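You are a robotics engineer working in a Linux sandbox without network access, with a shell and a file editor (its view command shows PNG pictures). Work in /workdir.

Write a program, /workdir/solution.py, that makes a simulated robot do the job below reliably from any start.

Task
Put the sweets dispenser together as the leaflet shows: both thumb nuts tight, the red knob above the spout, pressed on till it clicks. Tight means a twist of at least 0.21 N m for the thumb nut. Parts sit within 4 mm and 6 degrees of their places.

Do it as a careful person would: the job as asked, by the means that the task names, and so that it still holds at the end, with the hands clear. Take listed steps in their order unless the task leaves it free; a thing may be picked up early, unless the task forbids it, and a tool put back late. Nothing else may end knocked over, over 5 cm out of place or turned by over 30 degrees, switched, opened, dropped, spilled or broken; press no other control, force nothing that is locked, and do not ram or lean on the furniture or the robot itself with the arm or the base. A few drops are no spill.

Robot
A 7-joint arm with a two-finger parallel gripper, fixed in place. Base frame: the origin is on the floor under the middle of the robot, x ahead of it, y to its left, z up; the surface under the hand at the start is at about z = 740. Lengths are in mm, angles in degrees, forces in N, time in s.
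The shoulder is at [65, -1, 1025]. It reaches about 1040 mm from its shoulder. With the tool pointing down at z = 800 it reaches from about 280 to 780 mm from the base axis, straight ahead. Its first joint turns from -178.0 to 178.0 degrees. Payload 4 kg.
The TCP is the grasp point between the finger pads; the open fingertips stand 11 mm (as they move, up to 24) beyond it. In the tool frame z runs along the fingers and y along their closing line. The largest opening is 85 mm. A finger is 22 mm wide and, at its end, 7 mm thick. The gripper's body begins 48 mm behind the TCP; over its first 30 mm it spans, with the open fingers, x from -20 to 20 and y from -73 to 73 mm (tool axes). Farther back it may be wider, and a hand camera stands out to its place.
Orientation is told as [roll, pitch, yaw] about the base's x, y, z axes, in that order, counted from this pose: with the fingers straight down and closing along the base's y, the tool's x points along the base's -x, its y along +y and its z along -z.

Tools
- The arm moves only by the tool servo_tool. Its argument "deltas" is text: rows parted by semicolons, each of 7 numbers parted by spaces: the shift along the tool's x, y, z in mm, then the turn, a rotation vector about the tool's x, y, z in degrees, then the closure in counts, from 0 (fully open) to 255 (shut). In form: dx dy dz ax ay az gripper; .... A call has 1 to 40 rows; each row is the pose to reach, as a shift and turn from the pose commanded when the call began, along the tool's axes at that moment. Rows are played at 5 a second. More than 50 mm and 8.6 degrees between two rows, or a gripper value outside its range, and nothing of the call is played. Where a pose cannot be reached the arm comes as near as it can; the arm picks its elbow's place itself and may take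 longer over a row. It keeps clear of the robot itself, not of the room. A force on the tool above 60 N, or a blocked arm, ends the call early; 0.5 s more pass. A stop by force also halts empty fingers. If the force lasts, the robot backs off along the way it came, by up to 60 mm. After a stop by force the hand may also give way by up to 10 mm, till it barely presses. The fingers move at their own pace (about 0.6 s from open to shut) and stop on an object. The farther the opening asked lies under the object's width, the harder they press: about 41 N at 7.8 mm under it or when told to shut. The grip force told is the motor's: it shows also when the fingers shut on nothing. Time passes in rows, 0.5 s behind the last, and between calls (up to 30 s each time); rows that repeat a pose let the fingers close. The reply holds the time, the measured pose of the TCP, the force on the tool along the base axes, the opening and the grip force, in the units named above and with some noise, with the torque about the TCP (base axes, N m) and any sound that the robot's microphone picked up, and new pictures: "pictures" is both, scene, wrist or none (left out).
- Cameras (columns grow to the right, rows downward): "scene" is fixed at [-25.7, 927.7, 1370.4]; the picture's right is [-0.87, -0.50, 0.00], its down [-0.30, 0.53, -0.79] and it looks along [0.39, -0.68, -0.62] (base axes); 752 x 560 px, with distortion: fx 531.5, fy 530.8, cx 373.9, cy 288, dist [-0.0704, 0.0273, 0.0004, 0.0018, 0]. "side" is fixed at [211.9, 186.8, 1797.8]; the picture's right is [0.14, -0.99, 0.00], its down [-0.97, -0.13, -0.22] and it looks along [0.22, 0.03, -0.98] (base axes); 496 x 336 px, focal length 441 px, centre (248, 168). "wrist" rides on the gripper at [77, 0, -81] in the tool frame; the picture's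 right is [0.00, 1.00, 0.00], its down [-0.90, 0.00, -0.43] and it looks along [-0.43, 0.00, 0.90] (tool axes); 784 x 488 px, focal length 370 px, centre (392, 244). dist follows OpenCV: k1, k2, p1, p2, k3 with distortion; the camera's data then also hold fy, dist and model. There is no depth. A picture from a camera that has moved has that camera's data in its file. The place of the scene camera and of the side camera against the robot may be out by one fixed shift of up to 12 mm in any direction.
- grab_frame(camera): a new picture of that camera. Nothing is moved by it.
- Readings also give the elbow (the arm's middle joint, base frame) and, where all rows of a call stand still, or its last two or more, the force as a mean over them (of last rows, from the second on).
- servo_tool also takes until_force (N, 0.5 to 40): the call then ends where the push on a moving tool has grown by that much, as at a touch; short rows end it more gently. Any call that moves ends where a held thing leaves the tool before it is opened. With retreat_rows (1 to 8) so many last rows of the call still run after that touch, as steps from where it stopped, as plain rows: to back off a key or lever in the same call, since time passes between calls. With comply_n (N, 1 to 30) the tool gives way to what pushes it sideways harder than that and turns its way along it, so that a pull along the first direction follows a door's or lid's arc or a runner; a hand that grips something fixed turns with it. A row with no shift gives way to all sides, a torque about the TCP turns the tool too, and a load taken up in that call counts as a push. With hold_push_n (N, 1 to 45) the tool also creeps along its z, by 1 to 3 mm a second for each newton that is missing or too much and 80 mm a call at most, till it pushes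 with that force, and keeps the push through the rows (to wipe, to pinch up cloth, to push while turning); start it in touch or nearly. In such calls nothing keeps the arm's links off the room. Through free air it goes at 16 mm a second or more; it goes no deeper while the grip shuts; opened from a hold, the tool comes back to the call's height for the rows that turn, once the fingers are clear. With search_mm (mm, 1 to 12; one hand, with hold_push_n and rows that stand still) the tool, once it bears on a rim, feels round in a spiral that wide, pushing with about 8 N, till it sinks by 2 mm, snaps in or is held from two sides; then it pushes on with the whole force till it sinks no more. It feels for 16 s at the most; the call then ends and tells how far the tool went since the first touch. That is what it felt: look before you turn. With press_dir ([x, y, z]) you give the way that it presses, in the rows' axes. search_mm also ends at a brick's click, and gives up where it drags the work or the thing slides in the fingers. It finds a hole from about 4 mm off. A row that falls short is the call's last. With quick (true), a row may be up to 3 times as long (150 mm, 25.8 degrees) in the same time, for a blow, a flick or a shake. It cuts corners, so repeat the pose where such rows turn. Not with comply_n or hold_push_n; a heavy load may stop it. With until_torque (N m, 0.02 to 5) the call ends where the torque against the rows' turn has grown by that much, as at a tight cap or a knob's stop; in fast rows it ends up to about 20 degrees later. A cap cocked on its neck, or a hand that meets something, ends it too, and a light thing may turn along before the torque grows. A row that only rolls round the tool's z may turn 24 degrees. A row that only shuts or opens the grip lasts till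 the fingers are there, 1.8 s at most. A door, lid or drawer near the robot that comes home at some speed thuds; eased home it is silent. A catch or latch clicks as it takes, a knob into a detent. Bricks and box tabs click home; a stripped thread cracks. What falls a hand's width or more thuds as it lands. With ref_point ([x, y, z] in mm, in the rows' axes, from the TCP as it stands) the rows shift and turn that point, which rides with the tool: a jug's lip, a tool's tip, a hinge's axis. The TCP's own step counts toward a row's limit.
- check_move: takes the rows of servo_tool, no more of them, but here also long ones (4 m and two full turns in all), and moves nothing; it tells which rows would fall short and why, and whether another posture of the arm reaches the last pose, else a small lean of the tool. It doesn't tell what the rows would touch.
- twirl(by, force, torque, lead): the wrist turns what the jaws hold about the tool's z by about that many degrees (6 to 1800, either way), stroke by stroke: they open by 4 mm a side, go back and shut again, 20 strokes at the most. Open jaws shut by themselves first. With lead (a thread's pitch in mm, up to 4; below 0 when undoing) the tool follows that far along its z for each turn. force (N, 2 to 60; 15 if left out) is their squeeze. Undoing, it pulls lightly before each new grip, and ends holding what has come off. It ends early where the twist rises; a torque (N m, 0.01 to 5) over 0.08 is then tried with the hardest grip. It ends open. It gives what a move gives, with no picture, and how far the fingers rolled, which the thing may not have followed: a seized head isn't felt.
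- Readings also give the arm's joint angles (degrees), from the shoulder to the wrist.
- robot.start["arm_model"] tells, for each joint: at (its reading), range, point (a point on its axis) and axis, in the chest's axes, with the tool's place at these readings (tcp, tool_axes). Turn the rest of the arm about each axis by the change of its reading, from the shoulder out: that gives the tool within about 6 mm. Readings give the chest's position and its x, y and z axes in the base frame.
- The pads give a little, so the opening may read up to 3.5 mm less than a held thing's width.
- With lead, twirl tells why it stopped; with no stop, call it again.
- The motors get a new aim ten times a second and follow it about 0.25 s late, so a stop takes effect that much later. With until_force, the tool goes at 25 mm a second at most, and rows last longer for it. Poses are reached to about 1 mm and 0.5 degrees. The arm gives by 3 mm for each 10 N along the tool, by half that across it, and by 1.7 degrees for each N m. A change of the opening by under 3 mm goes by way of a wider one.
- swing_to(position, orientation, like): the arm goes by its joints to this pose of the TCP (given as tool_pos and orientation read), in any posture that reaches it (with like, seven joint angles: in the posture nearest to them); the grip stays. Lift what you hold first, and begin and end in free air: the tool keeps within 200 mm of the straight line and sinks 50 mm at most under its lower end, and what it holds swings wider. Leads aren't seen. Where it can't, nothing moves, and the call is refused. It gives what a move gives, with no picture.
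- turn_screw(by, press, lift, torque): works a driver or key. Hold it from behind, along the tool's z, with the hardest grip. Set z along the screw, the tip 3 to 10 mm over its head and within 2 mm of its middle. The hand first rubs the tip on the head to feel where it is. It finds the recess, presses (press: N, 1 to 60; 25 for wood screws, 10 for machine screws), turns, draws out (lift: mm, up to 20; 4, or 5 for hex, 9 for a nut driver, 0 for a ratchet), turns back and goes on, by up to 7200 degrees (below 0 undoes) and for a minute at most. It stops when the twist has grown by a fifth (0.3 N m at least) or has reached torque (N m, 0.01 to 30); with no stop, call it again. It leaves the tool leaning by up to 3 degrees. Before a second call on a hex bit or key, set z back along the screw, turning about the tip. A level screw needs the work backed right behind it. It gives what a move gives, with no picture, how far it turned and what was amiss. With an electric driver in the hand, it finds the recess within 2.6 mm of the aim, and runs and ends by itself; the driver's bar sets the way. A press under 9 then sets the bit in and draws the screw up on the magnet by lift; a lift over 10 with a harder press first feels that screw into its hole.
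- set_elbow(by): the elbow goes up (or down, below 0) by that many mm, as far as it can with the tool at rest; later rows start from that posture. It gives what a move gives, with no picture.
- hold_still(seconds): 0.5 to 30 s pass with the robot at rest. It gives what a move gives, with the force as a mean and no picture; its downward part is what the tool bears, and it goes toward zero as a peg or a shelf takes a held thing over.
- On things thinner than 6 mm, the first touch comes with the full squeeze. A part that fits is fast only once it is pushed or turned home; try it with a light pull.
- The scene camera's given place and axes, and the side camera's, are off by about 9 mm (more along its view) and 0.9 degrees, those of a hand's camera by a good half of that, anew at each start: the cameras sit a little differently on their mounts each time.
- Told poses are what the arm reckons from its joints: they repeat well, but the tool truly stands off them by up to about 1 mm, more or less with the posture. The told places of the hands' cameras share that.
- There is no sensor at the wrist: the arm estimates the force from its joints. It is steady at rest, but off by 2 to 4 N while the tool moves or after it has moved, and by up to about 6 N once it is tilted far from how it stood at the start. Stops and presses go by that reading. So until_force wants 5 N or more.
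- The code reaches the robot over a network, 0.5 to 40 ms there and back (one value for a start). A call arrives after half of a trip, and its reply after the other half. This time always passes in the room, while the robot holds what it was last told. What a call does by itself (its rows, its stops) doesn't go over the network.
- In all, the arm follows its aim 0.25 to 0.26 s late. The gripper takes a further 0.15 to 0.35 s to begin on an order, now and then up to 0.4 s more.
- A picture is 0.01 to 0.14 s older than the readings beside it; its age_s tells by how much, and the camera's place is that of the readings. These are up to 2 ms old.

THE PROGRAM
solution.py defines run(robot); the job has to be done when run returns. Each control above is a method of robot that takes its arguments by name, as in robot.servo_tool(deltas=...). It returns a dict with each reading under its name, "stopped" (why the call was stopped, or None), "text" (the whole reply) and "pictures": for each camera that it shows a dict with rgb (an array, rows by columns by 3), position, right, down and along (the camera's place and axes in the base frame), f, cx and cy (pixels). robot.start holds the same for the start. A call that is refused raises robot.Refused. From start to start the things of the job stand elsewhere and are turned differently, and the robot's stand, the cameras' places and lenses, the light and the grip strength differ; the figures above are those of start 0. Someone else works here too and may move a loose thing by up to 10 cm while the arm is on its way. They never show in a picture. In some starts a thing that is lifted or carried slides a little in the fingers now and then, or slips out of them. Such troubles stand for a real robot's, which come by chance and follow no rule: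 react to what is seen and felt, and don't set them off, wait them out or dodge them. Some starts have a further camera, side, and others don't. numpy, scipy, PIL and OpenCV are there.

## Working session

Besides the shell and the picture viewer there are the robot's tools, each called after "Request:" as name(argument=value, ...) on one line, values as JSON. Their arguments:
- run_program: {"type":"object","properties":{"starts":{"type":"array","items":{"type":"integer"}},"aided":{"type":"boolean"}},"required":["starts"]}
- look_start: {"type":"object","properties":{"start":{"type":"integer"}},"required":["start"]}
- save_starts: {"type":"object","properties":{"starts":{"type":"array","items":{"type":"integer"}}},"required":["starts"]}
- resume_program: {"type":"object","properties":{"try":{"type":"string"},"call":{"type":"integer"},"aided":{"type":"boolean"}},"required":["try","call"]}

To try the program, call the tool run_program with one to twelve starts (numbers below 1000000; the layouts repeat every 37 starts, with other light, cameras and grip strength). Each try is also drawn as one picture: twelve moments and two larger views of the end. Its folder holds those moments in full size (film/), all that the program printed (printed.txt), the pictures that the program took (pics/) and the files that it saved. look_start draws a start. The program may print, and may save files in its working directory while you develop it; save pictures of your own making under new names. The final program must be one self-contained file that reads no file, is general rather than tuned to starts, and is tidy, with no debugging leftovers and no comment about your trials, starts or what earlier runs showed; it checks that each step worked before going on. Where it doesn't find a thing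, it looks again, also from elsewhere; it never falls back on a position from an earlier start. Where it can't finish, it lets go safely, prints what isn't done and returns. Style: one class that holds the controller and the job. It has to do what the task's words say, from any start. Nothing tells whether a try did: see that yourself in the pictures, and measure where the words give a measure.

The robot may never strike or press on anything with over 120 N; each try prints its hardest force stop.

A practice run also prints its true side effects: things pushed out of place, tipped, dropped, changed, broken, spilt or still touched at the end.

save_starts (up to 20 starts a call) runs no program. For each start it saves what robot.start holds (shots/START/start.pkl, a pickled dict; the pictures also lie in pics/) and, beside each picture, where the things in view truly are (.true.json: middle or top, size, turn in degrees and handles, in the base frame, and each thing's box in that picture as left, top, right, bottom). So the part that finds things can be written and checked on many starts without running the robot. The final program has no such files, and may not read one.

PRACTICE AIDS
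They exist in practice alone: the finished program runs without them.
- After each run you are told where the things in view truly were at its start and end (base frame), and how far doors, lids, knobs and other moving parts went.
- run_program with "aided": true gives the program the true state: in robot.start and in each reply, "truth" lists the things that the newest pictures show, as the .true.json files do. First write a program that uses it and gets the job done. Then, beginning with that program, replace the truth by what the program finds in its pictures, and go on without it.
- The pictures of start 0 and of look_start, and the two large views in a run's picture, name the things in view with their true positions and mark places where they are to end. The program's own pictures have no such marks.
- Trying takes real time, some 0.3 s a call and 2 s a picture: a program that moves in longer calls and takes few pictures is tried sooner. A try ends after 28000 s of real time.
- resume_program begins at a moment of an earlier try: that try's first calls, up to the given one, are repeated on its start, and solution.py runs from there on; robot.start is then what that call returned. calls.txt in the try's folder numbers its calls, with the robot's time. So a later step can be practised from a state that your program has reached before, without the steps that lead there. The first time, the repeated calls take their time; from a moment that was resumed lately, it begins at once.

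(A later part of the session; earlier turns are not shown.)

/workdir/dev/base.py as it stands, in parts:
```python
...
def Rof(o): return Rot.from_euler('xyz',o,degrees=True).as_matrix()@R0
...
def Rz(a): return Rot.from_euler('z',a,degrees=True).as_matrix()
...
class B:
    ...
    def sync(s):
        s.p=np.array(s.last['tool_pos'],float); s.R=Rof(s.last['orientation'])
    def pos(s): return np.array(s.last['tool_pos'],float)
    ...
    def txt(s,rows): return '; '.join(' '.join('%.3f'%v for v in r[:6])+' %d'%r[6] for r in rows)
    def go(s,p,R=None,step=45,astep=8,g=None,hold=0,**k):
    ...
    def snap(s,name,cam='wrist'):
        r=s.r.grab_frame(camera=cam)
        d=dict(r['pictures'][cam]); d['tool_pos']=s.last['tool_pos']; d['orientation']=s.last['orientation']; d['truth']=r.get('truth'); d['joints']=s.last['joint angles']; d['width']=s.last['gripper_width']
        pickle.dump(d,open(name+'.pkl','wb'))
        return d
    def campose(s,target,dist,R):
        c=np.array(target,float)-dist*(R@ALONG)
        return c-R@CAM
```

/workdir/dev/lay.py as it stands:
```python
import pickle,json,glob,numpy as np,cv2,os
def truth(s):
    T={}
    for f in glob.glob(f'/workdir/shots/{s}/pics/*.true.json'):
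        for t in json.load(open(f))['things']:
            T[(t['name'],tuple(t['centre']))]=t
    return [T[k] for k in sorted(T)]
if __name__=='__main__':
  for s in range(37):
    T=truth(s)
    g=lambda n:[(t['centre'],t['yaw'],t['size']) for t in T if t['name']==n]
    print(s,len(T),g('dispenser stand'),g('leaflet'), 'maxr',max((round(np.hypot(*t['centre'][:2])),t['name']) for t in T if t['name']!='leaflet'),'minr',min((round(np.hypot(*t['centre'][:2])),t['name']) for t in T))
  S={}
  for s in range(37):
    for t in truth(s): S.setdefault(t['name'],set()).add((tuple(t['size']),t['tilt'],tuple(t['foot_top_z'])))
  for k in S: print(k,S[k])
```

View /workdir/dev/b0.png

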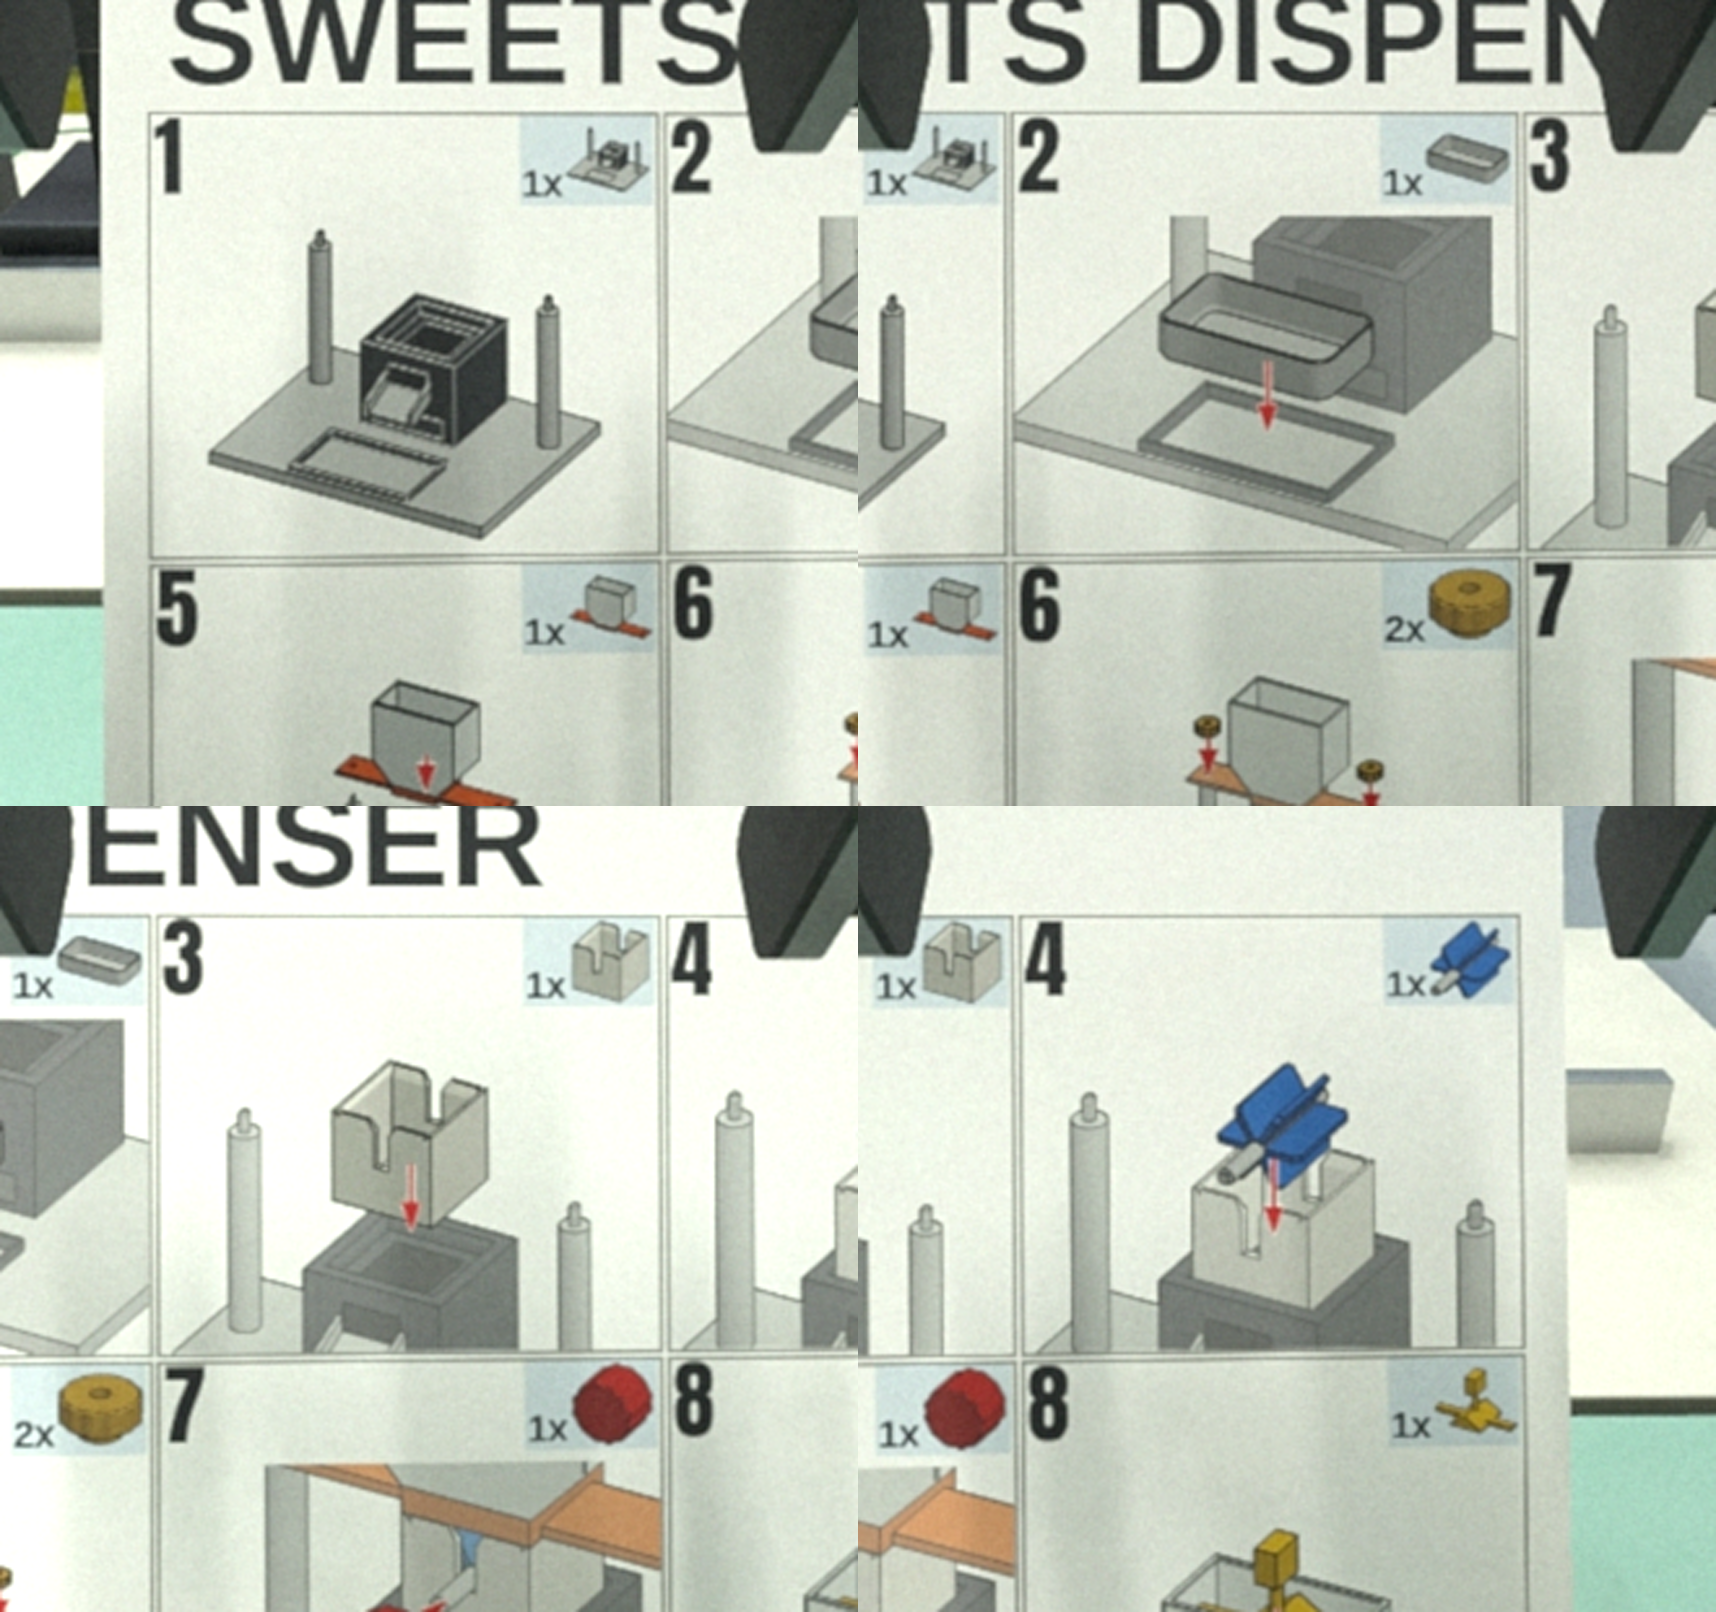

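View /workdir/dev/b1.png

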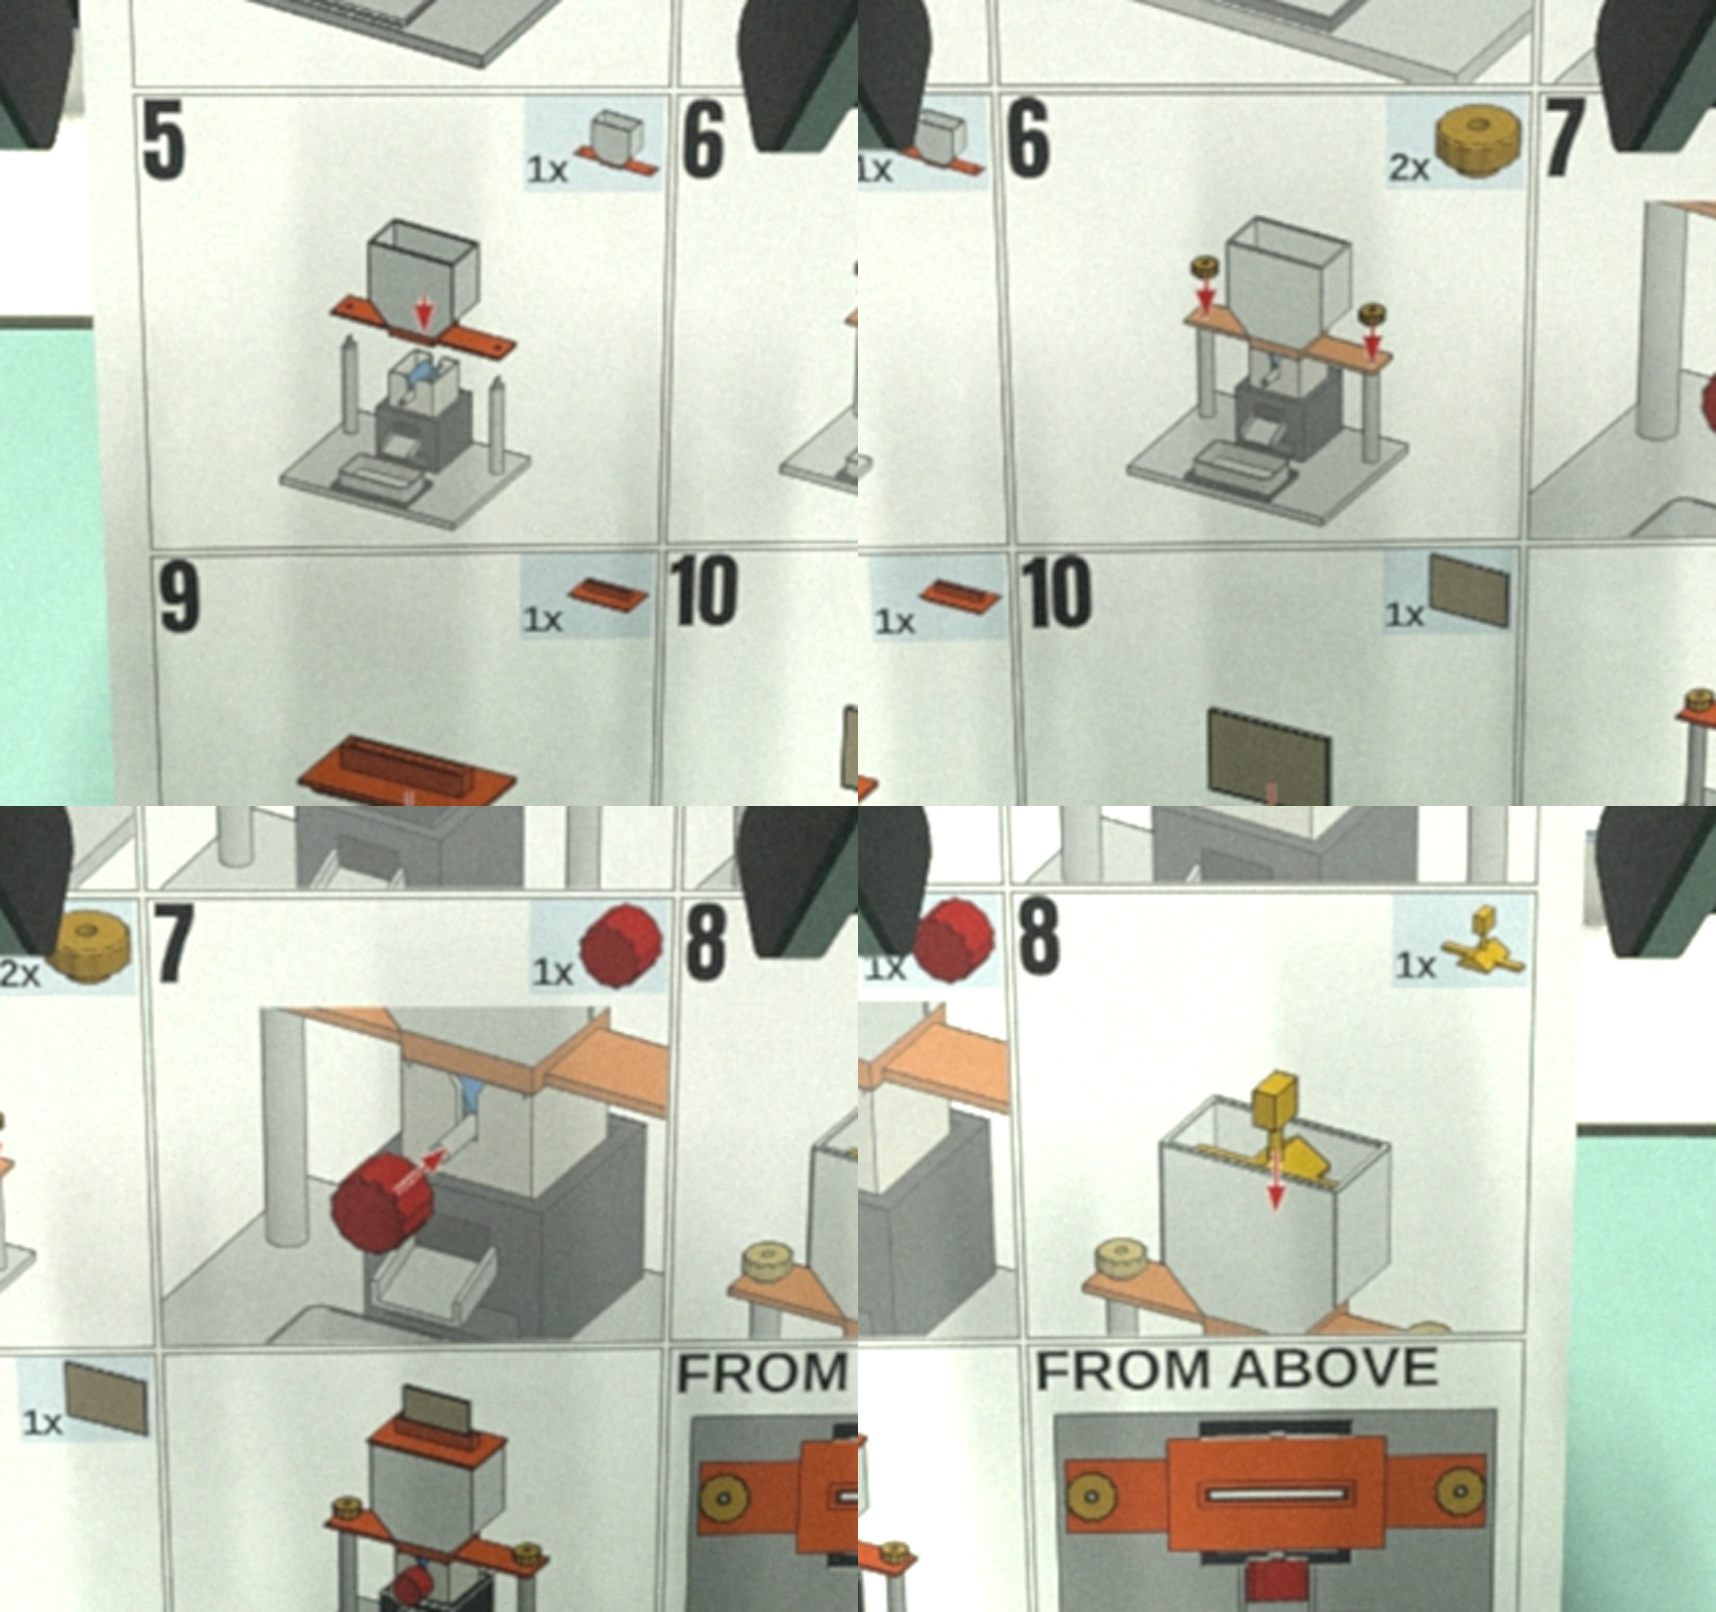

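View /workdir/dev/b2.png

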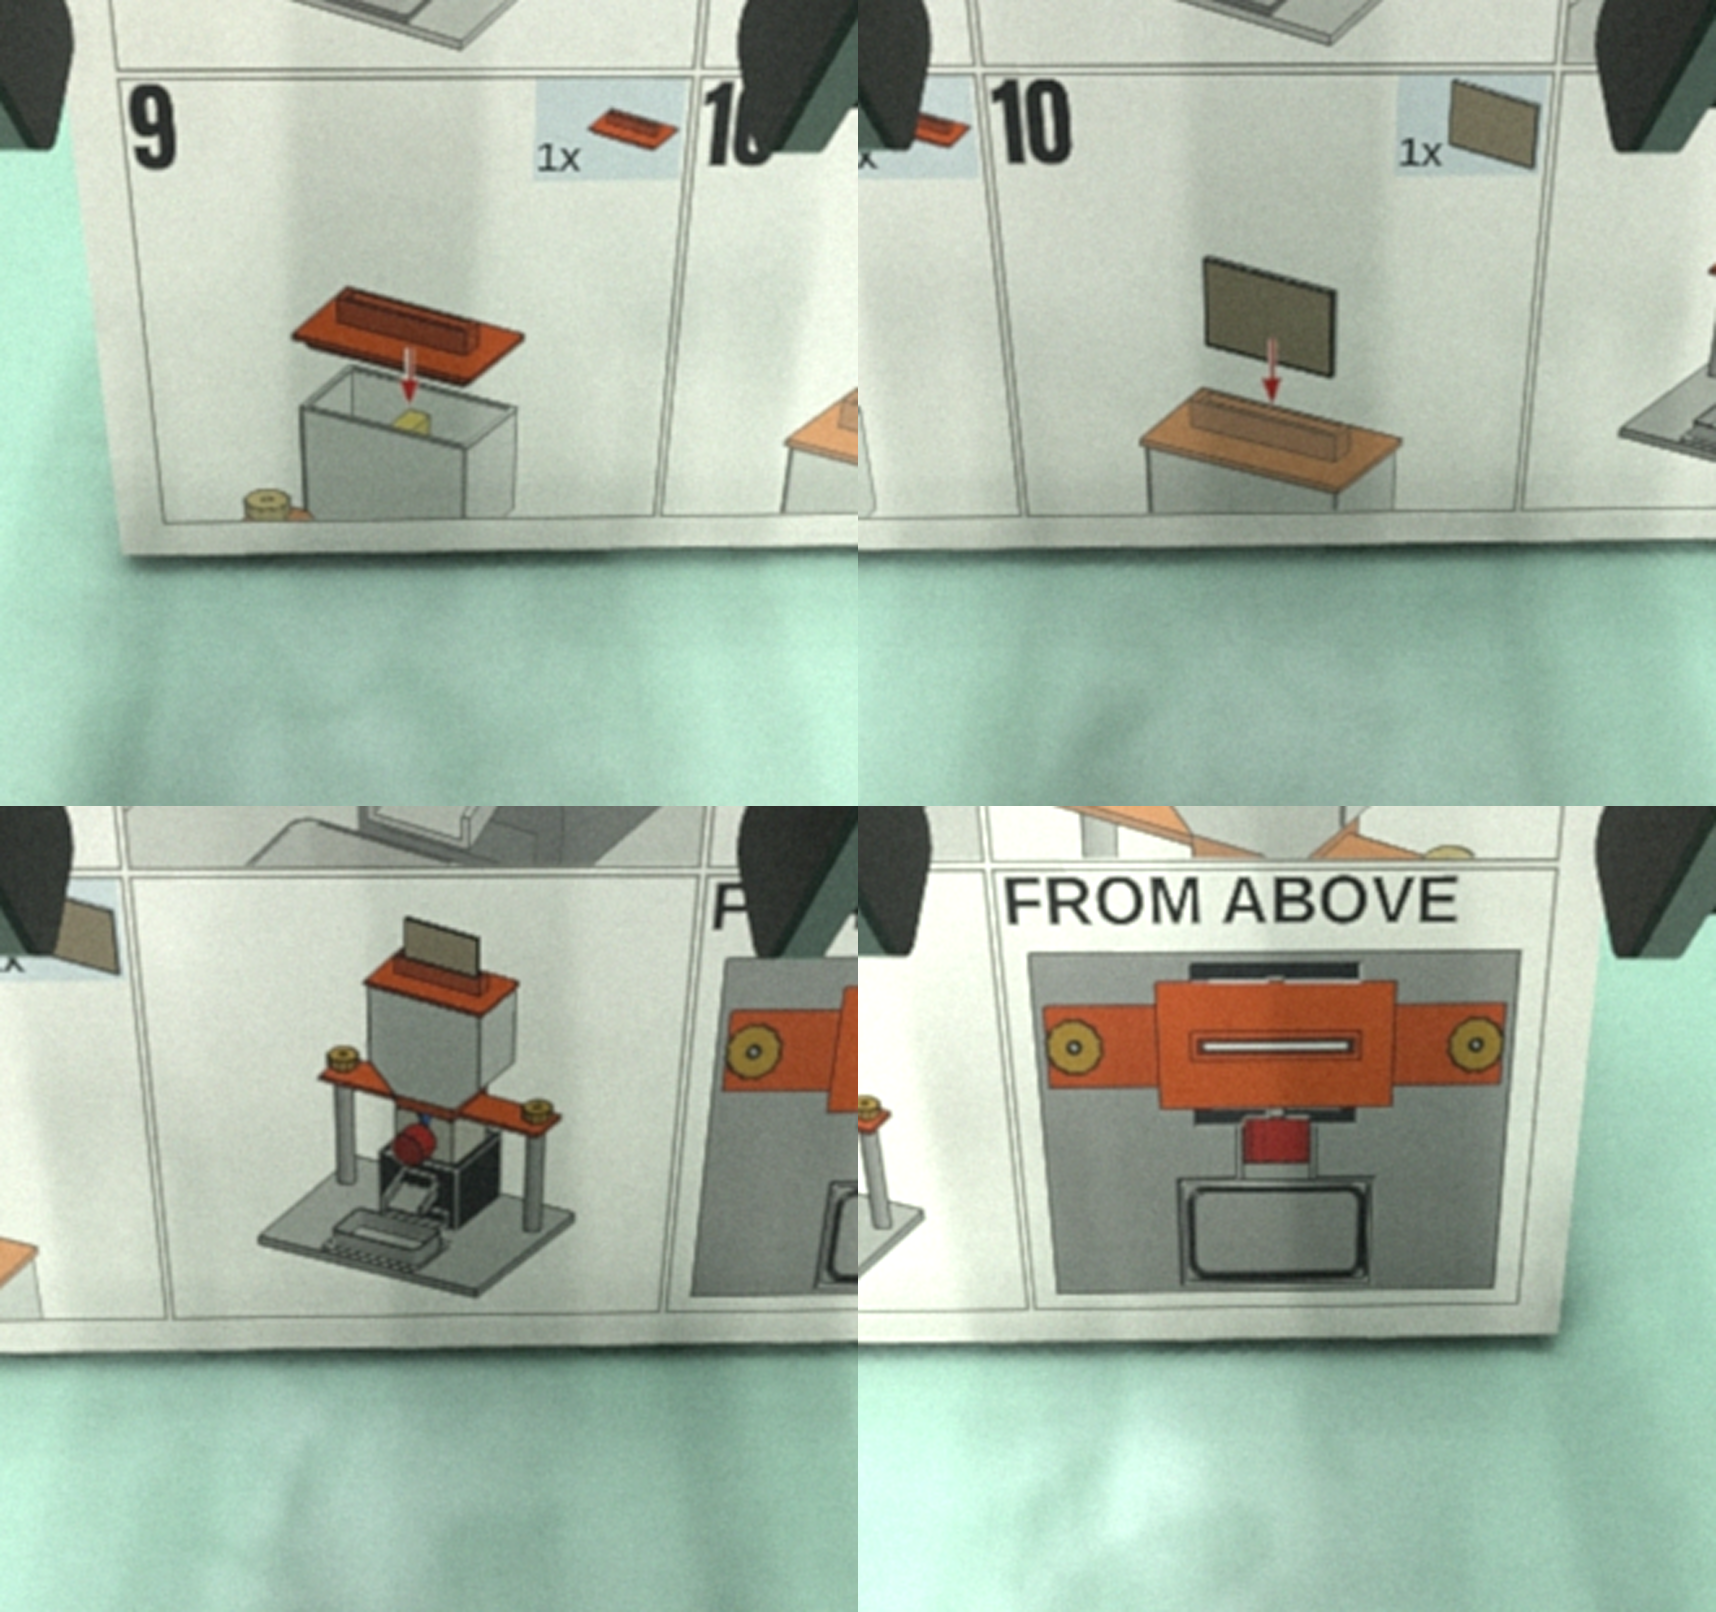

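```bash
cd /workdir
cat > dev/e2.py <<'E'
def Rty(yaw,tilt): return Rz(yaw)@Rof([0,tilt,0])
class C(B):
    def init(s):
        s.yaw=s.last['orientation'][2]; s.tilt=0
        j=s.last['joint angles']; az=np.degrees(np.arctan2(s.p[1],s.p[0]))
        want=az+180+j[6]
        s.yaw+=360*round((want-s.yaw)/360)
    def to(s,p,yaw,tilt,hold=0,**k):
        p=np.array(p,float)
        n=max(1,int(np.ceil(max(np.linalg.norm(p-s.p)/45,(abs(yaw-s.yaw)+abs(tilt-s.tilt))/8))))
        P=[(s.p+(p-s.p)*k_/n,Rty(s.yaw+(yaw-s.yaw)*k_/n,s.tilt+(tilt-s.tilt)*k_/n)) for k_ in range(1,n+1)]
        P+=[P[-1]]*hold
        for i in range(0,len(P),18):
            ch=P[i:i+18]
            rows=[np.r_[s.R.T@(q-s.p),Rot.from_matrix(s.R.T@R).as_rotvec(degrees=True),s.g] for q,R in ch]
            s.last=s.r.servo_tool(deltas=s.txt(rows),**k)
            s.p,s.R=ch[-1]
            if s.last['stopped']: print('STOP',s.last['text']); s.sync(); break
        s.yaw,s.tilt=yaw,tilt
        e=np.linalg.norm(s.pos()-p)
        if e>3: print('off by',e,s.last['text']); s.sync()
def clear(T,p,R):
    pts=[[x,y,z] for x in(-20,20) for y in(-73,-45,0,45,73) for z in (-80,-48,-20)]+[[x,y,15] for x in (-11,11) for y in(-50,50)]+[[x,y,z] for x in(55,105) for y in(-25,25) for z in(-110,-60)]+[[x,y,z] for x in(-60,90) for y in(-45,45) for z in(-200,-150)]
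    P=np.array(pts,float)@R.T+p
    if P[:,2].min()<760: return False
    for t in T:
        sz=np.array(t['size'],float)
        if t['tilt']>45: sz=np.array([90,90,42.])
        q=(P-t['centre'])@Rz(t['yaw'])
        if (np.abs(q)<sz/2+18).all(1).any(): return False
    return True
def run(robot):
    b=C(robot); b.init()
    T=robot.start['truth']
    pickle.dump(T,open('truth.pkl','wb'))
    k=0
    for t in T:
        if t['name'] in('leaflet','ticket rest'): continue
        k+=1
        c=np.array(t['centre']); az=np.degrees(np.arctan2(c[1],c[0]))
        d={'dispenser stand':270,'sweets hopper':230}.get(t['name'],160)
        base=t['yaw']
        yaws=sorted(az+(base+90*i-az)%360 for i in range(4))
        yaws=[np.clip(y,az+15,az+345) for y in yaws]
        if abs(yaws[0]-b.yaw)>abs(yaws[-1]-b.yaw): yaws=yaws[::-1]
        for i,y in enumerate(yaws):
            first=True
            for tilt in (25,0,-35):
                if tilt==25 and i%2: continue
                R=Rty(y,tilt)
                for dd in (d,d+30,d+60):
                    p=b.campose(c,dd,R)
                    ok=clear(T,p,R) and clear(T,p+[0,0,60],R)
                    if ok: break
                if not ok: continue
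                rr=np.hypot(*(p-R[:,2]*310)[:2])
                if rr<260 or np.linalg.norm(p-R[:,2]*310-[65,0,1025])>720: continue
                b.to(np.r_[b.p[:2],max(b.p[2],980)],b.yaw,b.tilt)
                b.to(np.r_[p[:2],max(p[2],980)],y,tilt)
                b.to(p,y,tilt,hold=2)
                b.snap('%s%d_%d_%d'%(t['name'].split()[-1],k,round((y-base)%360),tilt))
    b.to(np.r_[b.p[:2],max(b.p[2],980)],b.yaw,0)
E
cat dev/base.py dev/e2.py > solution.py
```

```text
(no output)
```

Request:
run_program(starts=[18], aided=true)

```text
start 18: the program crashed; ended at 51 s after 37 calls; force stops 0; side effects: none; picture: runs/005_start18/film.png
truly, at the start (base frame, mm): catch dish middle [506.0, -34.0, 751.0], turned 135.0 degrees; wheel housing middle [541.0, 610.0, 766.0], turned 2.0 degrees; paddle wheel middle [472.0, 364.0, 759.0], turned -84.0 degrees; sweets hopper middle [590.0, 421.0, 797.0], turned 81.0 degrees; hopper baffle middle [712.0, -258.0, 770.0], turned 158.0 degrees; hopper lid middle [365.0, 66.0, 754.0], turned -121.0 degrees; sweets ticket middle [401.0, -170.0, 770.0], turned -129.0 degrees; thumb nut middle [357.0, 195.0, 747.0], turned -21.0 degrees; thumb nut middle [349.0, 357.0, 747.0], turned 12.0 degrees; dispenser knob middle [369.0, -90.0, 752.0], turned -67.0 degrees; ticket rest middle [402.0, -171.0, 748.0], turned -129.0 degrees; dispenser stand middle [527.0, 170.0, 808.0], turned -90.0 degrees; leaflet middle [854.0, 63.0, 873.0], turned -89.0 degrees
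truly, at the end (base frame, mm): catch dish middle [506.0, -34.0, 751.0], turned 135.0 degrees; wheel housing middle [541.0, 610.0, 766.0], turned 2.0 degrees; paddle wheel middle [472.0, 364.0, 759.0], turned -84.0 degrees; sweets hopper middle [590.0, 421.0, 797.0], turned 81.0 degrees; hopper baffle middle [712.0, -258.0, 770.0], turned 158.0 degrees; hopper lid middle [365.0, 66.0, 754.0], turned -121.0 degrees; sweets ticket middle [401.0, -170.0, 770.0], turned -129.0 degrees; thumb nut middle [357.0, 195.0, 747.0], turned -21.0 degrees; thumb nut middle [349.0, 357.0, 747.0], turned 12.0 degrees; dispenser knob middle [369.0, -90.0, 752.0], turned -67.0 degrees
off by 4.910342904679139 t: 51.2
tool_pos: [510.5, 606.0, 980.7]
orientation: [30.8, 12.6, -72.5]
force: [-0.2, -1.4, -1.4]
ft_torque: [-0.03, -0.2, 0.03]
gripper_width: 85.2
finger_force: 0.1
joint angles: [57.3, 44.0, -0.7, 62.1, 16.5, 43.7, 37.4]
elbow: [222.1, 243.0, 1326.8]
joints allow a turn about the tool's z of: [250.0, -160.0]
chest position: [-0.1, 0.2, 1024.9]
chest axes: [[1.0, 0.0, 0.0], [0.0, 1.0, 0.0], [0.0, 0.0, 1.0]]
Traceback (most recent call last):
  File "solution.py", line 101, in run
    b.to(p,y,tilt,hold=2)
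    ~~~~^^^^^^^^^^^^^^^^^
  File "solution.py", line 57, in to
    s.last=s.r.servo_tool(deltas=s.txt(rows),**k)
           ~~~~~~~~~~~~~~^^^^^^^^^^^^^^^^^^^^^^^^
Refused: row 1 steps farther than a row can; nothing moved
```

```bash
cd /workdir && sed -i "s/if e>3: print('off by',e,s.last\['text'\]); s.sync()/if e>3: print('off by',e)/; s#abs(tilt-s.tilt))/8#abs(tilt-s.tilt))/7.5#" dev/e2.py && cat dev/base.py dev/e2.py > solution.py
```

```text
(no output)
```

Request:
run_program(starts=[18], aided=true)

```text
start 18: the program ran to its end; ended at 388 s after 293 calls; force stops 0; side effects: none; picture: runs/006_start18/film.png
truly, at the start (base frame, mm): catch dish middle [506.0, -34.0, 751.0], turned 135.0 degrees; wheel housing middle [541.0, 610.0, 766.0], turned 2.0 degrees; paddle wheel middle [472.0, 364.0, 759.0], turned -84.0 degrees; sweets hopper middle [590.0, 421.0, 797.0], turned 81.0 degrees; hopper baffle middle [712.0, -258.0, 770.0], turned 158.0 degrees; hopper lid middle [365.0, 66.0, 754.0], turned -121.0 degrees; sweets ticket middle [401.0, -170.0, 770.0], turned -129.0 degrees; thumb nut middle [357.0, 195.0, 747.0], turned -21.0 degrees; thumb nut middle [349.0, 357.0, 747.0], turned 12.0 degrees; dispenser knob middle [369.0, -90.0, 752.0], turned -67.0 degrees; ticket rest middle [402.0, -171.0, 748.0], turned -129.0 degrees; dispenser stand middle [527.0, 170.0, 808.0], turned -90.0 degrees; leaflet middle [854.0, 63.0, 873.0], turned -89.0 degrees
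truly, at the end (base frame, mm): catch dish middle [551.0, -88.0, 751.0], turned 135.0 degrees; wheel housing middle [541.0, 610.0, 766.0], turned 2.0 degrees; paddle wheel middle [472.0, 364.0, 759.0], turned -84.0 degrees; sweets hopper middle [590.0, 421.0, 797.0], turned 81.0 degrees; hopper baffle middle [712.0, -258.0, 770.0], turned 158.0 degrees; hopper lid middle [365.0, 66.0, 754.0], turned -121.0 degrees; sweets ticket middle [401.0, -170.0, 770.0], turned -129.0 degrees; thumb nut middle [357.0, 195.0, 747.0], turned -21.0 degrees; thumb nut middle [349.0, 357.0, 747.0], turned 12.0 degrees; dispenser knob middle [369.0, -90.0, 752.0], turned -67.0 degrees
 557.1779989162146
off by 682.9278722341586
off by 556.8481769941706
off by 576.6450807265445
off by 635.9579809187036
off by 576.2620813503007
off by 258.958041413013
off by 293.84910538891245
off by 258.4967673877766
off by 222.20459519459536
off by 357.1106868653323
off by 221.97060046173425
off by 219.11100022974355
off by 294.8935391138267
off by 244.08923949628422
off by 292.3477085561091
off by 336.2901332720904
off by 291.682859120471
off by 273.5582833076403
off by 333.71567819709816
off by 273.98195053020686
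off by 381.14456721664396
off by 477.64150973243846
off by 382.90841545470215
off by 354.86924675198037
off by 396.7658164294604
off by 354.6720524826514
off by 337.72881492676265
off by 379.5231088810827
off by 337.76460372445894
off by 315.9546845896038
off by 350.28820699417724
off by 315.72501173860906
off by 338.0790857824074
off by 383.2883753087876
off by 338.31584492044635
off by 361.81255819762305
off by 478.6878854942516
off by 368.7946346046458
off by 345.97323358694376
off by 442.56277053648654
off by 360.0302353447448
off by 327.25023947953883
off by 396.28954368581725
off by 326.9212585801469
off by 483.4806239457827
off by 560.9365135332494
off by 450.5960249270945
off by 407.54693978845506
off by 525.8975426237037
off by 406.614822003629
off by 343.4503949376686
off by 468.36489734831923
off by 343.30381794434624
off by 391.98861549785545
off by 508.83286782043416
off by 391.8796259702418
off by 413.7147726085586
off by 531.9500648333459
off by 413.71566722750885
off by 335.7141945709948
off by 462.1888792676762
off by 335.10554928400154
off by 378.66296213034883
off by 497.6141156165851
off by 378.94839533445474
off by 437.566487091878
off by 543.9333535914343
off by 434.6783687382598
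off by 387.51191837698764
off by 521.6485234036286
off by 388.4167154276652
off by 544.4126174256426
off by 546.2977698225305
off by 543.6399601967476
off by 502.89657115951786
off by 507.92109693238774
off by 502.80811258769484
off by 494.9981094052395
off by 536.5286583362782
off by 494.3887728380095
off by 587.1540098509079
off by 591.144568535481
off by 587.2562020821916
off by 504.3380112539678
off by 508.6892147398495
off by 504.55080702655596
off by 547.9254873465917
off by 550.5629743353617
off by 547.7484131277789
off by 583.2560035060105
off by 608.879900627278
off by 578.6469696701267
off by 417.8319079294927
off by 423.46084294654685
off by 417.61706249146476
off by 274.4814115838622
off by 312.589162456252
off by 274.83951644436735
```

```bash
cd /workdir && head -20 runs/006_start18/printed.txt; ls -tr runs/006_start18/*.pkl | head -20; python3 - <<'E'
import pickle,glob,os
for f in sorted(glob.glob('/workdir/runs/006_start18/*_*.pkl'),key=os.path.getmtime)[:80]:
    d=pickle.load(open(f,'rb')); print(os.path.basename(f),d['tool_pos'],d['orientation'],d['joints']) if ('dish' in f or 'housing' in f or 'wheel' in f) else 0
E
sed -n 1,75p runs/006_start18/calls.txt | tr '\n' ';'
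```

```text
off by 4.689658184209792
off by 86.70928080045303
off by 5.29490320171458
off by 300.8003531972337
off by 341.4631242123977
off by 300.80857903939597
off by 329.1160675669127
off by 376.0312028644307
off by 308.2980198841237
off by 285.5041341102371
off by 348.91348088339817
off by 285.108639036962
off by 259.4037223486789
off by 329.7232251159641
off by 259.4570359143351
off by 204.57412646720198
off by 315.51081830194664
off by 204.9792736826452
off by 277.57687466256635
off by 340.05431634924906
runs/006_start18/truth.pkl
runs/006_start18/dish1_270_0.pkl
runs/006_start18/dish1_270_-35.pkl
runs/006_start18/dish1_0_0.pkl
runs/006_start18/dish1_0_-35.pkl
runs/006_start18/dish1_90_25.pkl
runs/006_start18/dish1_90_0.pkl
runs/006_start18/dish1_180_0.pkl
runs/006_start18/housing2_0_-35.pkl
runs/006_start18/housing2_180_25.pkl
runs/006_start18/wheel3_180_25.pkl
runs/006_start18/wheel3_180_0.pkl
runs/006_start18/wheel3_270_0.pkl
runs/006_start18/wheel3_0_0.pkl
runs/006_start18/wheel3_0_-35.pkl
runs/006_start18/wheel3_90_0.pkl
runs/006_start18/wheel3_90_-35.pkl
runs/006_start18/hopper4_270_0.pkl
runs/006_start18/hopper4_270_-35.pkl
runs/006_start18/hopper4_90_25.pkl
dish1_270_0.pkl [502.5, -37.5, 841.3] [0.0, 0.0, 45.0] [13.1, 34.4, 26.7, 104.4, -20.6, 46.1, -110.9]
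dish1_270_-35.pkl [447.9, -91.7, 837.6] [0.0, -35.1, 45.0] [-31.6, 32.0, 11.1, 126.4, -69.3, 44.4, -33.1]
dish1_0_0.pkl [508.8, -36.4, 842.1] [0.2, 0.1, 134.9] [-2.0, 33.2, 3.9, 102.5, -2.7, 44.4, -37.9]
dish1_0_-35.pkl [526.7, -54.6, 808.1] [0.0, -34.9, 135.2] [-17.0, 59.0, -0.2, 65.8, -15.3, 86.9, -22.7]
dish1_90_25.pkl [480.8, -58.3, 805.2] [0.0, 25.1, -135.1] [-44.4, 37.7, -27.1, 121.7, -26.7, 15.9, 93.7]
dish1_90_0.pkl [509.2, -30.6, 841.5] [0.0, -0.1, -135.1] [-11.5, 34.1, -11.0, 102.1, 8.8, 44.7, 40.9]
dish1_180_0.pkl [502.3, -30.5, 841.2] [0.1, 0.1, -45.3] [-23.2, 36.3, -28.4, 103.1, 22.8, 46.3, 118.2]
housing2_0_-35.pkl [512.1, 609.0, 823.7] [0.1, -35.0, 1.9] [56.8, 66.2, -24.4, 50.6, 62.7, 62.9, 88.2]
housing2_180_25.pkl [589.1, 591.9, 840.4] [30.2, 16.5, -78.4] [76.5, 70.0, 66.4, 64.8, -75.6, 47.1, 85.1]
wheel3_180_25.pkl [744.6, 558.9, 993.1] [12.3, 53.2, -167.3] [59.5, 78.2, 101.1, 13.3, -57.0, 67.7, -42.8]
wheel3_180_0.pkl [710.8, 564.5, 1071.3] [11.5, 53.2, -167.7] [57.0, 71.1, 101.0, 1.8, -56.2, 77.2, -45.9]
wheel3_270_0.pkl [699.9, 579.3, 1055.0] [54.0, -7.0, -86.8] [58.6, 72.4, 92.0, 2.3, -46.1, 76.6, 42.5]
wheel3_0_0.pkl [690.2, 560.4, 1044.7] [-11.8, -53.2, 12.7] [70.6, 71.2, 86.5, 30.4, -40.8, 63.5, 143.4]
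wheel3_0_-35.pkl [704.9, 553.9, 987.1] [-79.4, -82.7, 82.5] [84.5, 100.4, 107.7, 63.1, -45.4, 24.5, 126.8]
wheel3_90_0.pkl [623.5, 550.0, 1104.6] [-54.7, -11.3, 88.2] [42.6, 51.5, -46.1, 51.9, 89.0, 73.1, 175.1]
wheel3_90_-35.pkl [647.5, 489.2, 1074.1] [-66.1, -28.8, 120.6] [4.8, 46.8, -57.9, 93.9, 136.1, 29.6, 133.4]
1 0.8 s servo_tool;2 2.5 s servo_tool;3 4.2 s servo_tool;4 4.2 s grab_frame;5 5.6 s servo_tool;6 7.2 s servo_tool;7 8.9 s servo_tool;8 8.9 s grab_frame;9 10.2 s servo_tool;10 14.2 s servo_tool;11 15.9 s servo_tool;12 15.9 s grab_frame;13 17.4 s servo_tool;14 18.9 s servo_tool;15 20.6 s servo_tool;16 20.6 s grab_frame;17 22.0 s servo_tool;18 26.1 s servo_tool;19 27.1 s servo_tool;20 28.8 s servo_tool;21 28.8 s grab_frame;22 30.2 s servo_tool;23 31.5 s servo_tool;24 33.2 s servo_tool;25 33.2 s grab_frame;26 34.6 s servo_tool;27 37.5 s servo_tool;28 39.2 s servo_tool;29 39.2 s grab_frame;30 40.6 s servo_tool;31 44.9 s servo_tool;32 47.4 s servo_tool;33 47.4 s grab_frame;34 48.9 s servo_tool;35 50.2 s servo_tool;36 55.7 s servo_tool;37 57.4 s servo_tool;38 57.4 s grab_frame;39 58.8 s servo_tool;40 62.7 s servo_tool;41 64.2 s servo_tool;42 64.2 s grab_frame;43 66.3 s servo_tool;44 67.0 s servo_tool;45 68.1 s servo_tool;46 68.1 s grab_frame;47 69.5 s servo_tool;48 72.6 s servo_tool;49 74.4 s servo_tool;50 74.4 s grab_frame;51 76.5 s servo_tool;52 79.8 s servo_tool;53 82.1 s servo_tool;54 82.1 s grab_frame;55 84.0 s servo_tool;56 85.7 s servo_tool;57 88.2 s servo_tool;58 88.2 s grab_frame;59 90.2 s servo_tool;60 95.4 s servo_tool;61 96.2 s servo_tool;62 96.3 s grab_frame;63 97.4 s servo_tool;64 99.2 s servo_tool;65 100.7 s servo_tool;66 100.8 s grab_frame;67 101.9 s servo_tool;68 104.4 s servo_tool;69 105.1 s servo_tool;70 105.2 s grab_frame;71 106.2 s servo_tool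;72 108.2 s servo_tool;73 109.7 s servo_tool;74 109.7 s grab_frame;75 110.9 s servo_tool;
```

```bash
cd /workdir
python3 - <<'E'
s=open('/workdir/dev/e2.py').read()
old=s[s.index("    def to(s"):s.index("def clear")]
new='''    def to(s,p,yaw,tilt,hold=0,**k):
        p=np.array(p,float); s.sync(); p0=s.p.copy()
        n=max(1,int(np.ceil(max(np.linalg.norm(p-s.p)/45,(abs(yaw-s.yaw)+abs(tilt-s.tilt))/7.))))
        P=[(p0+(p-p0)*k_/n,Rty(s.yaw+(yaw-s.yaw)*k_/n,s.tilt+(tilt-s.tilt)*k_/n),s.yaw+(yaw-s.yaw)*k_/n,s.tilt+(tilt-s.tilt)*k_/n) for k_ in range(1,n+1)]
        P+=[P[-1]]*hold
        for i in range(0,len(P),22):
            ch=P[i:i+22]
            rows=[np.r_[s.R.T@(q-s.p),Rot.from_matrix(s.R.T@R).as_rotvec(degrees=True),s.g] for q,R,_,_ in ch]
            s.last=s.r.servo_tool(deltas=s.txt(rows),**k)
            s.sync()
            e=np.linalg.norm(s.p-ch[-1][0]); a=Rot.from_matrix(s.R.T@ch[-1][1]).magnitude()*57.3
            if s.last['stopped'] or e>10 or a>4:
                print('SHORT',e,a,s.last['text'])
                k_=min(P,key=lambda c:Rot.from_matrix(s.R.T@c[1]).magnitude()); s.yaw,s.tilt=k_[2:]
                s.go(s.p,k_[1],astep=6)
                return False
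        s.yaw,s.tilt=yaw,tilt
        return True
'''
s=s.replace(old,new)
s=s.replace("or np.linalg.norm(p-R[:,2]*310-[65,0,1025])>720: continue","or np.linalg.norm(np.r_[p[:2],980]-R[:,2]*310-[60,0,1025])>715 or np.linalg.norm(p-R[:,2]*310-[60,0,1025])>715: continue")
s=s.replace("b.to(np.r_[p[:2],max(p[2],980)],y,tilt)\n                b.to(p,y,tilt,hold=2)","if not b.to(np.r_[p[:2],max(p[2],980)],y,tilt): continue\n                b.to(p,y,tilt,hold=4)")
s=s.replace("    for t in T:\n        if t['name'] in('leaflet'","    for t in T:\n        if t['name']=='catch dish' and 0: continue\n        if t['name'] in('leaflet'")
open('/workdir/dev/e2.py','w').write(s)
E
cat dev/base.py dev/e2.py > solution.py; python3 - <<'E'
import sys; sys.path.insert(0,'/workdir/dev')
from lay import truth
for s in (22,17,30,32): print(s,[(t['name'].split()[-1],round((t['centre'][0]**2+t['centre'][1]**2)**.5)) for t in truth(s)])
E
```

```text
22 [('dish', 372), ('knob', 597), ('stand', 482), ('baffle', 714), ('lid', 501), ('leaflet', 801), ('wheel', 605), ('hopper', 634), ('ticket', 416), ('nut', 304), ('nut', 309), ('rest', 417), ('housing', 593)]
17 [('dish', 621), ('knob', 547), ('stand', 483), ('baffle', 722), ('lid', 622), ('wheel', 478), ('hopper', 654), ('ticket', 692), ('nut', 542), ('nut', 679), ('rest', 693), ('housing', 441)]
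30 [('dish', 402), ('knob', 658), ('stand', 527), ('baffle', 707), ('lid', 640), ('leaflet', 875), ('wheel', 593), ('hopper', 682), ('ticket', 537), ('nut', 420), ('nut', 520), ('rest', 538), ('housing', 366)]
32 [('dish', 468), ('knob', 693), ('stand', 527), ('baffle', 772), ('lid', 619), ('leaflet', 795), ('wheel', 539), ('hopper', 730), ('ticket', 559), ('nut', 537), ('nut', 574), ('rest', 561), ('housing', 410)]
```

Request:
run_program(starts=[22], aided=true)

```text
start 22: the program crashed; ended at 187 s after 121 calls; force stops 0; side effects: none; picture: runs/007_start22/film.png
truly, at the start (base frame, mm): catch dish middle [352.0, -119.0, 751.0], turned -140.0 degrees; wheel housing middle [511.0, 300.0, 766.0], turned 50.0 degrees; paddle wheel middle [436.0, 420.0, 759.0], turned -83.0 degrees; sweets hopper middle [631.0, 63.0, 797.0], turned 90.0 degrees; hopper baffle middle [626.0, -343.0, 770.0], turned 68.0 degrees; hopper lid middle [463.0, -191.0, 754.0], turned -96.0 degrees; sweets ticket middle [343.0, -235.0, 770.0], turned -126.0 degrees; thumb nut middle [302.0, 32.0, 747.0], turned 152.0 degrees; thumb nut middle [307.0, -35.0, 747.0], turned 85.0 degrees; dispenser knob middle [485.0, -348.0, 752.0], turned 7.0 degrees; dispenser stand middle [477.0, 70.0, 808.0], turned -90.0 degrees; ticket rest middle [344.0, -236.0, 748.0], turned -126.0 degrees; leaflet middle [788.0, 145.0, 873.0], turned -90.0 degrees
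truly, at the end (base frame, mm): catch dish middle [352.0, -119.0, 751.0], turned -140.0 degrees; wheel housing middle [511.0, 300.0, 766.0], turned 50.0 degrees; paddle wheel middle [436.0, 420.0, 759.0], turned -83.0 degrees; sweets hopper middle [631.0, 63.0, 797.0], turned 90.0 degrees; hopper baffle middle [626.0, -343.0, 770.0], turned 68.0 degrees; hopper lid middle [463.0, -191.0, 754.0], turned -96.0 degrees; sweets ticket middle [343.0, -235.0, 770.0], turned -126.0 degrees; thumb nut middle [302.0, 32.0, 747.0], turned 152.0 degrees; thumb nut middle [307.0, -35.0, 747.0], turned 85.0 degrees; dispenser knob middle [485.0, -348.0, 752.0], turned 7.0 degrees; ticket rest middle [344.0, -236.0, 748.0], turned -126.0 degrees
 978.6]
orientation: [0.2, -27.3, -131.7]
force: [1.4, -0.9, 0.3]
ft_torque: [0.36, 0.25, -0.02]
gripper_width: 85.1
finger_force: 0.1
joint angles: [-17.6, 71.0, 21.6, 1.2, 6.7, 116.4, 77.2]
elbow: [438.0, -125.9, 1159.1]
out of reach, approached as far as the arm can: row 2 (row 2: joint 4, 6 at its end (1 is at the shoulder); short by 3.0 mm and 6.0 degrees)
joints allow a turn about the tool's z of: [250.0, -100.0]
chest position: [0.1, 0.0, 1024.6]
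chest axes: [[1.0, 0.0, 0.0], [0.0, 1.0, 0.0], [0.0, 0.0, 1.0]]
SHORT 13.120987040384422 130.86353474671034 t: 185.0
tool_pos: [630.0, -319.3, 977.7]
orientation: [0.4, -27.7, -132.7]
force: [-0.6, -0.9, 1.4]
ft_torque: [0.41, -0.07, 0.06]
gripper_width: 85.1
finger_force: 0.1
joint angles: [-17.3, 70.7, 20.6, 2.5, 8.0, 115.9, 76.2]
elbow: [438.0, -124.0, 1161.9]
out of reach, approached as far as the arm can: row 1 (row 1: joint 4, 6 at its end (1 is at the shoulder); short by 1.0 mm and 6.0 degrees)
joints allow a turn about the tool's z of: [250.0, -100.0]
chest position: [0.1, 0.0, 1024.6]
chest axes: [[1.0, 0.0, 0.0], [0.0, 1.0, 0.0], [0.0, 0.0, 1.0]]
SHORT 2.5 5.707327090410167 t: 186.5
tool_pos: [630.0, -319.3, 977.5]
orientation: [0.4, -27.7, -132.7]
force: [-0.6, -0.4, 0.5]
ft_torque: [0.32, -0.03, 0.08]
gripper_width: 85.1
finger_force: 0.0
joint angles: [-17.3, 70.7, 20.6, 2.5, 8.0, 115.9, 76.2]
elbow: [438.0, -124.0, 1161.9]
out of reach, approached as far as the arm can: row 1 (row 1: joint 4, 6 at its end (1 is at the shoulder); short by 3.0 mm and 6.0 degrees)
joints allow a turn about the tool's z of: [250.0, -100.0]
chest position: [0.1, 0.0, 1024.6]
chest axes: [[1.0, 0.0, 0.0], [0.0, 1.0, 0.0], [0.0, 0.0, 1.0]]
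Traceback (most recent call last):
  File "solution.py", line 105, in run
    if not b.to(np.r_[p[:2],max(p[2],980)],y,tilt): continue
           ~~~~^^^^^^^^^^^^^^^^^^^^^^^^^^^^^^^^^^^
  File "solution.py", line 57, in to
    s.last=s.r.servo_tool(deltas=s.txt(rows),**k)
           ~~~~~~~~~~~~~~^^^^^^^^^^^^^^^^^^^^^^^^
Refused: row 1 steps farther than a row can; nothing moved
```

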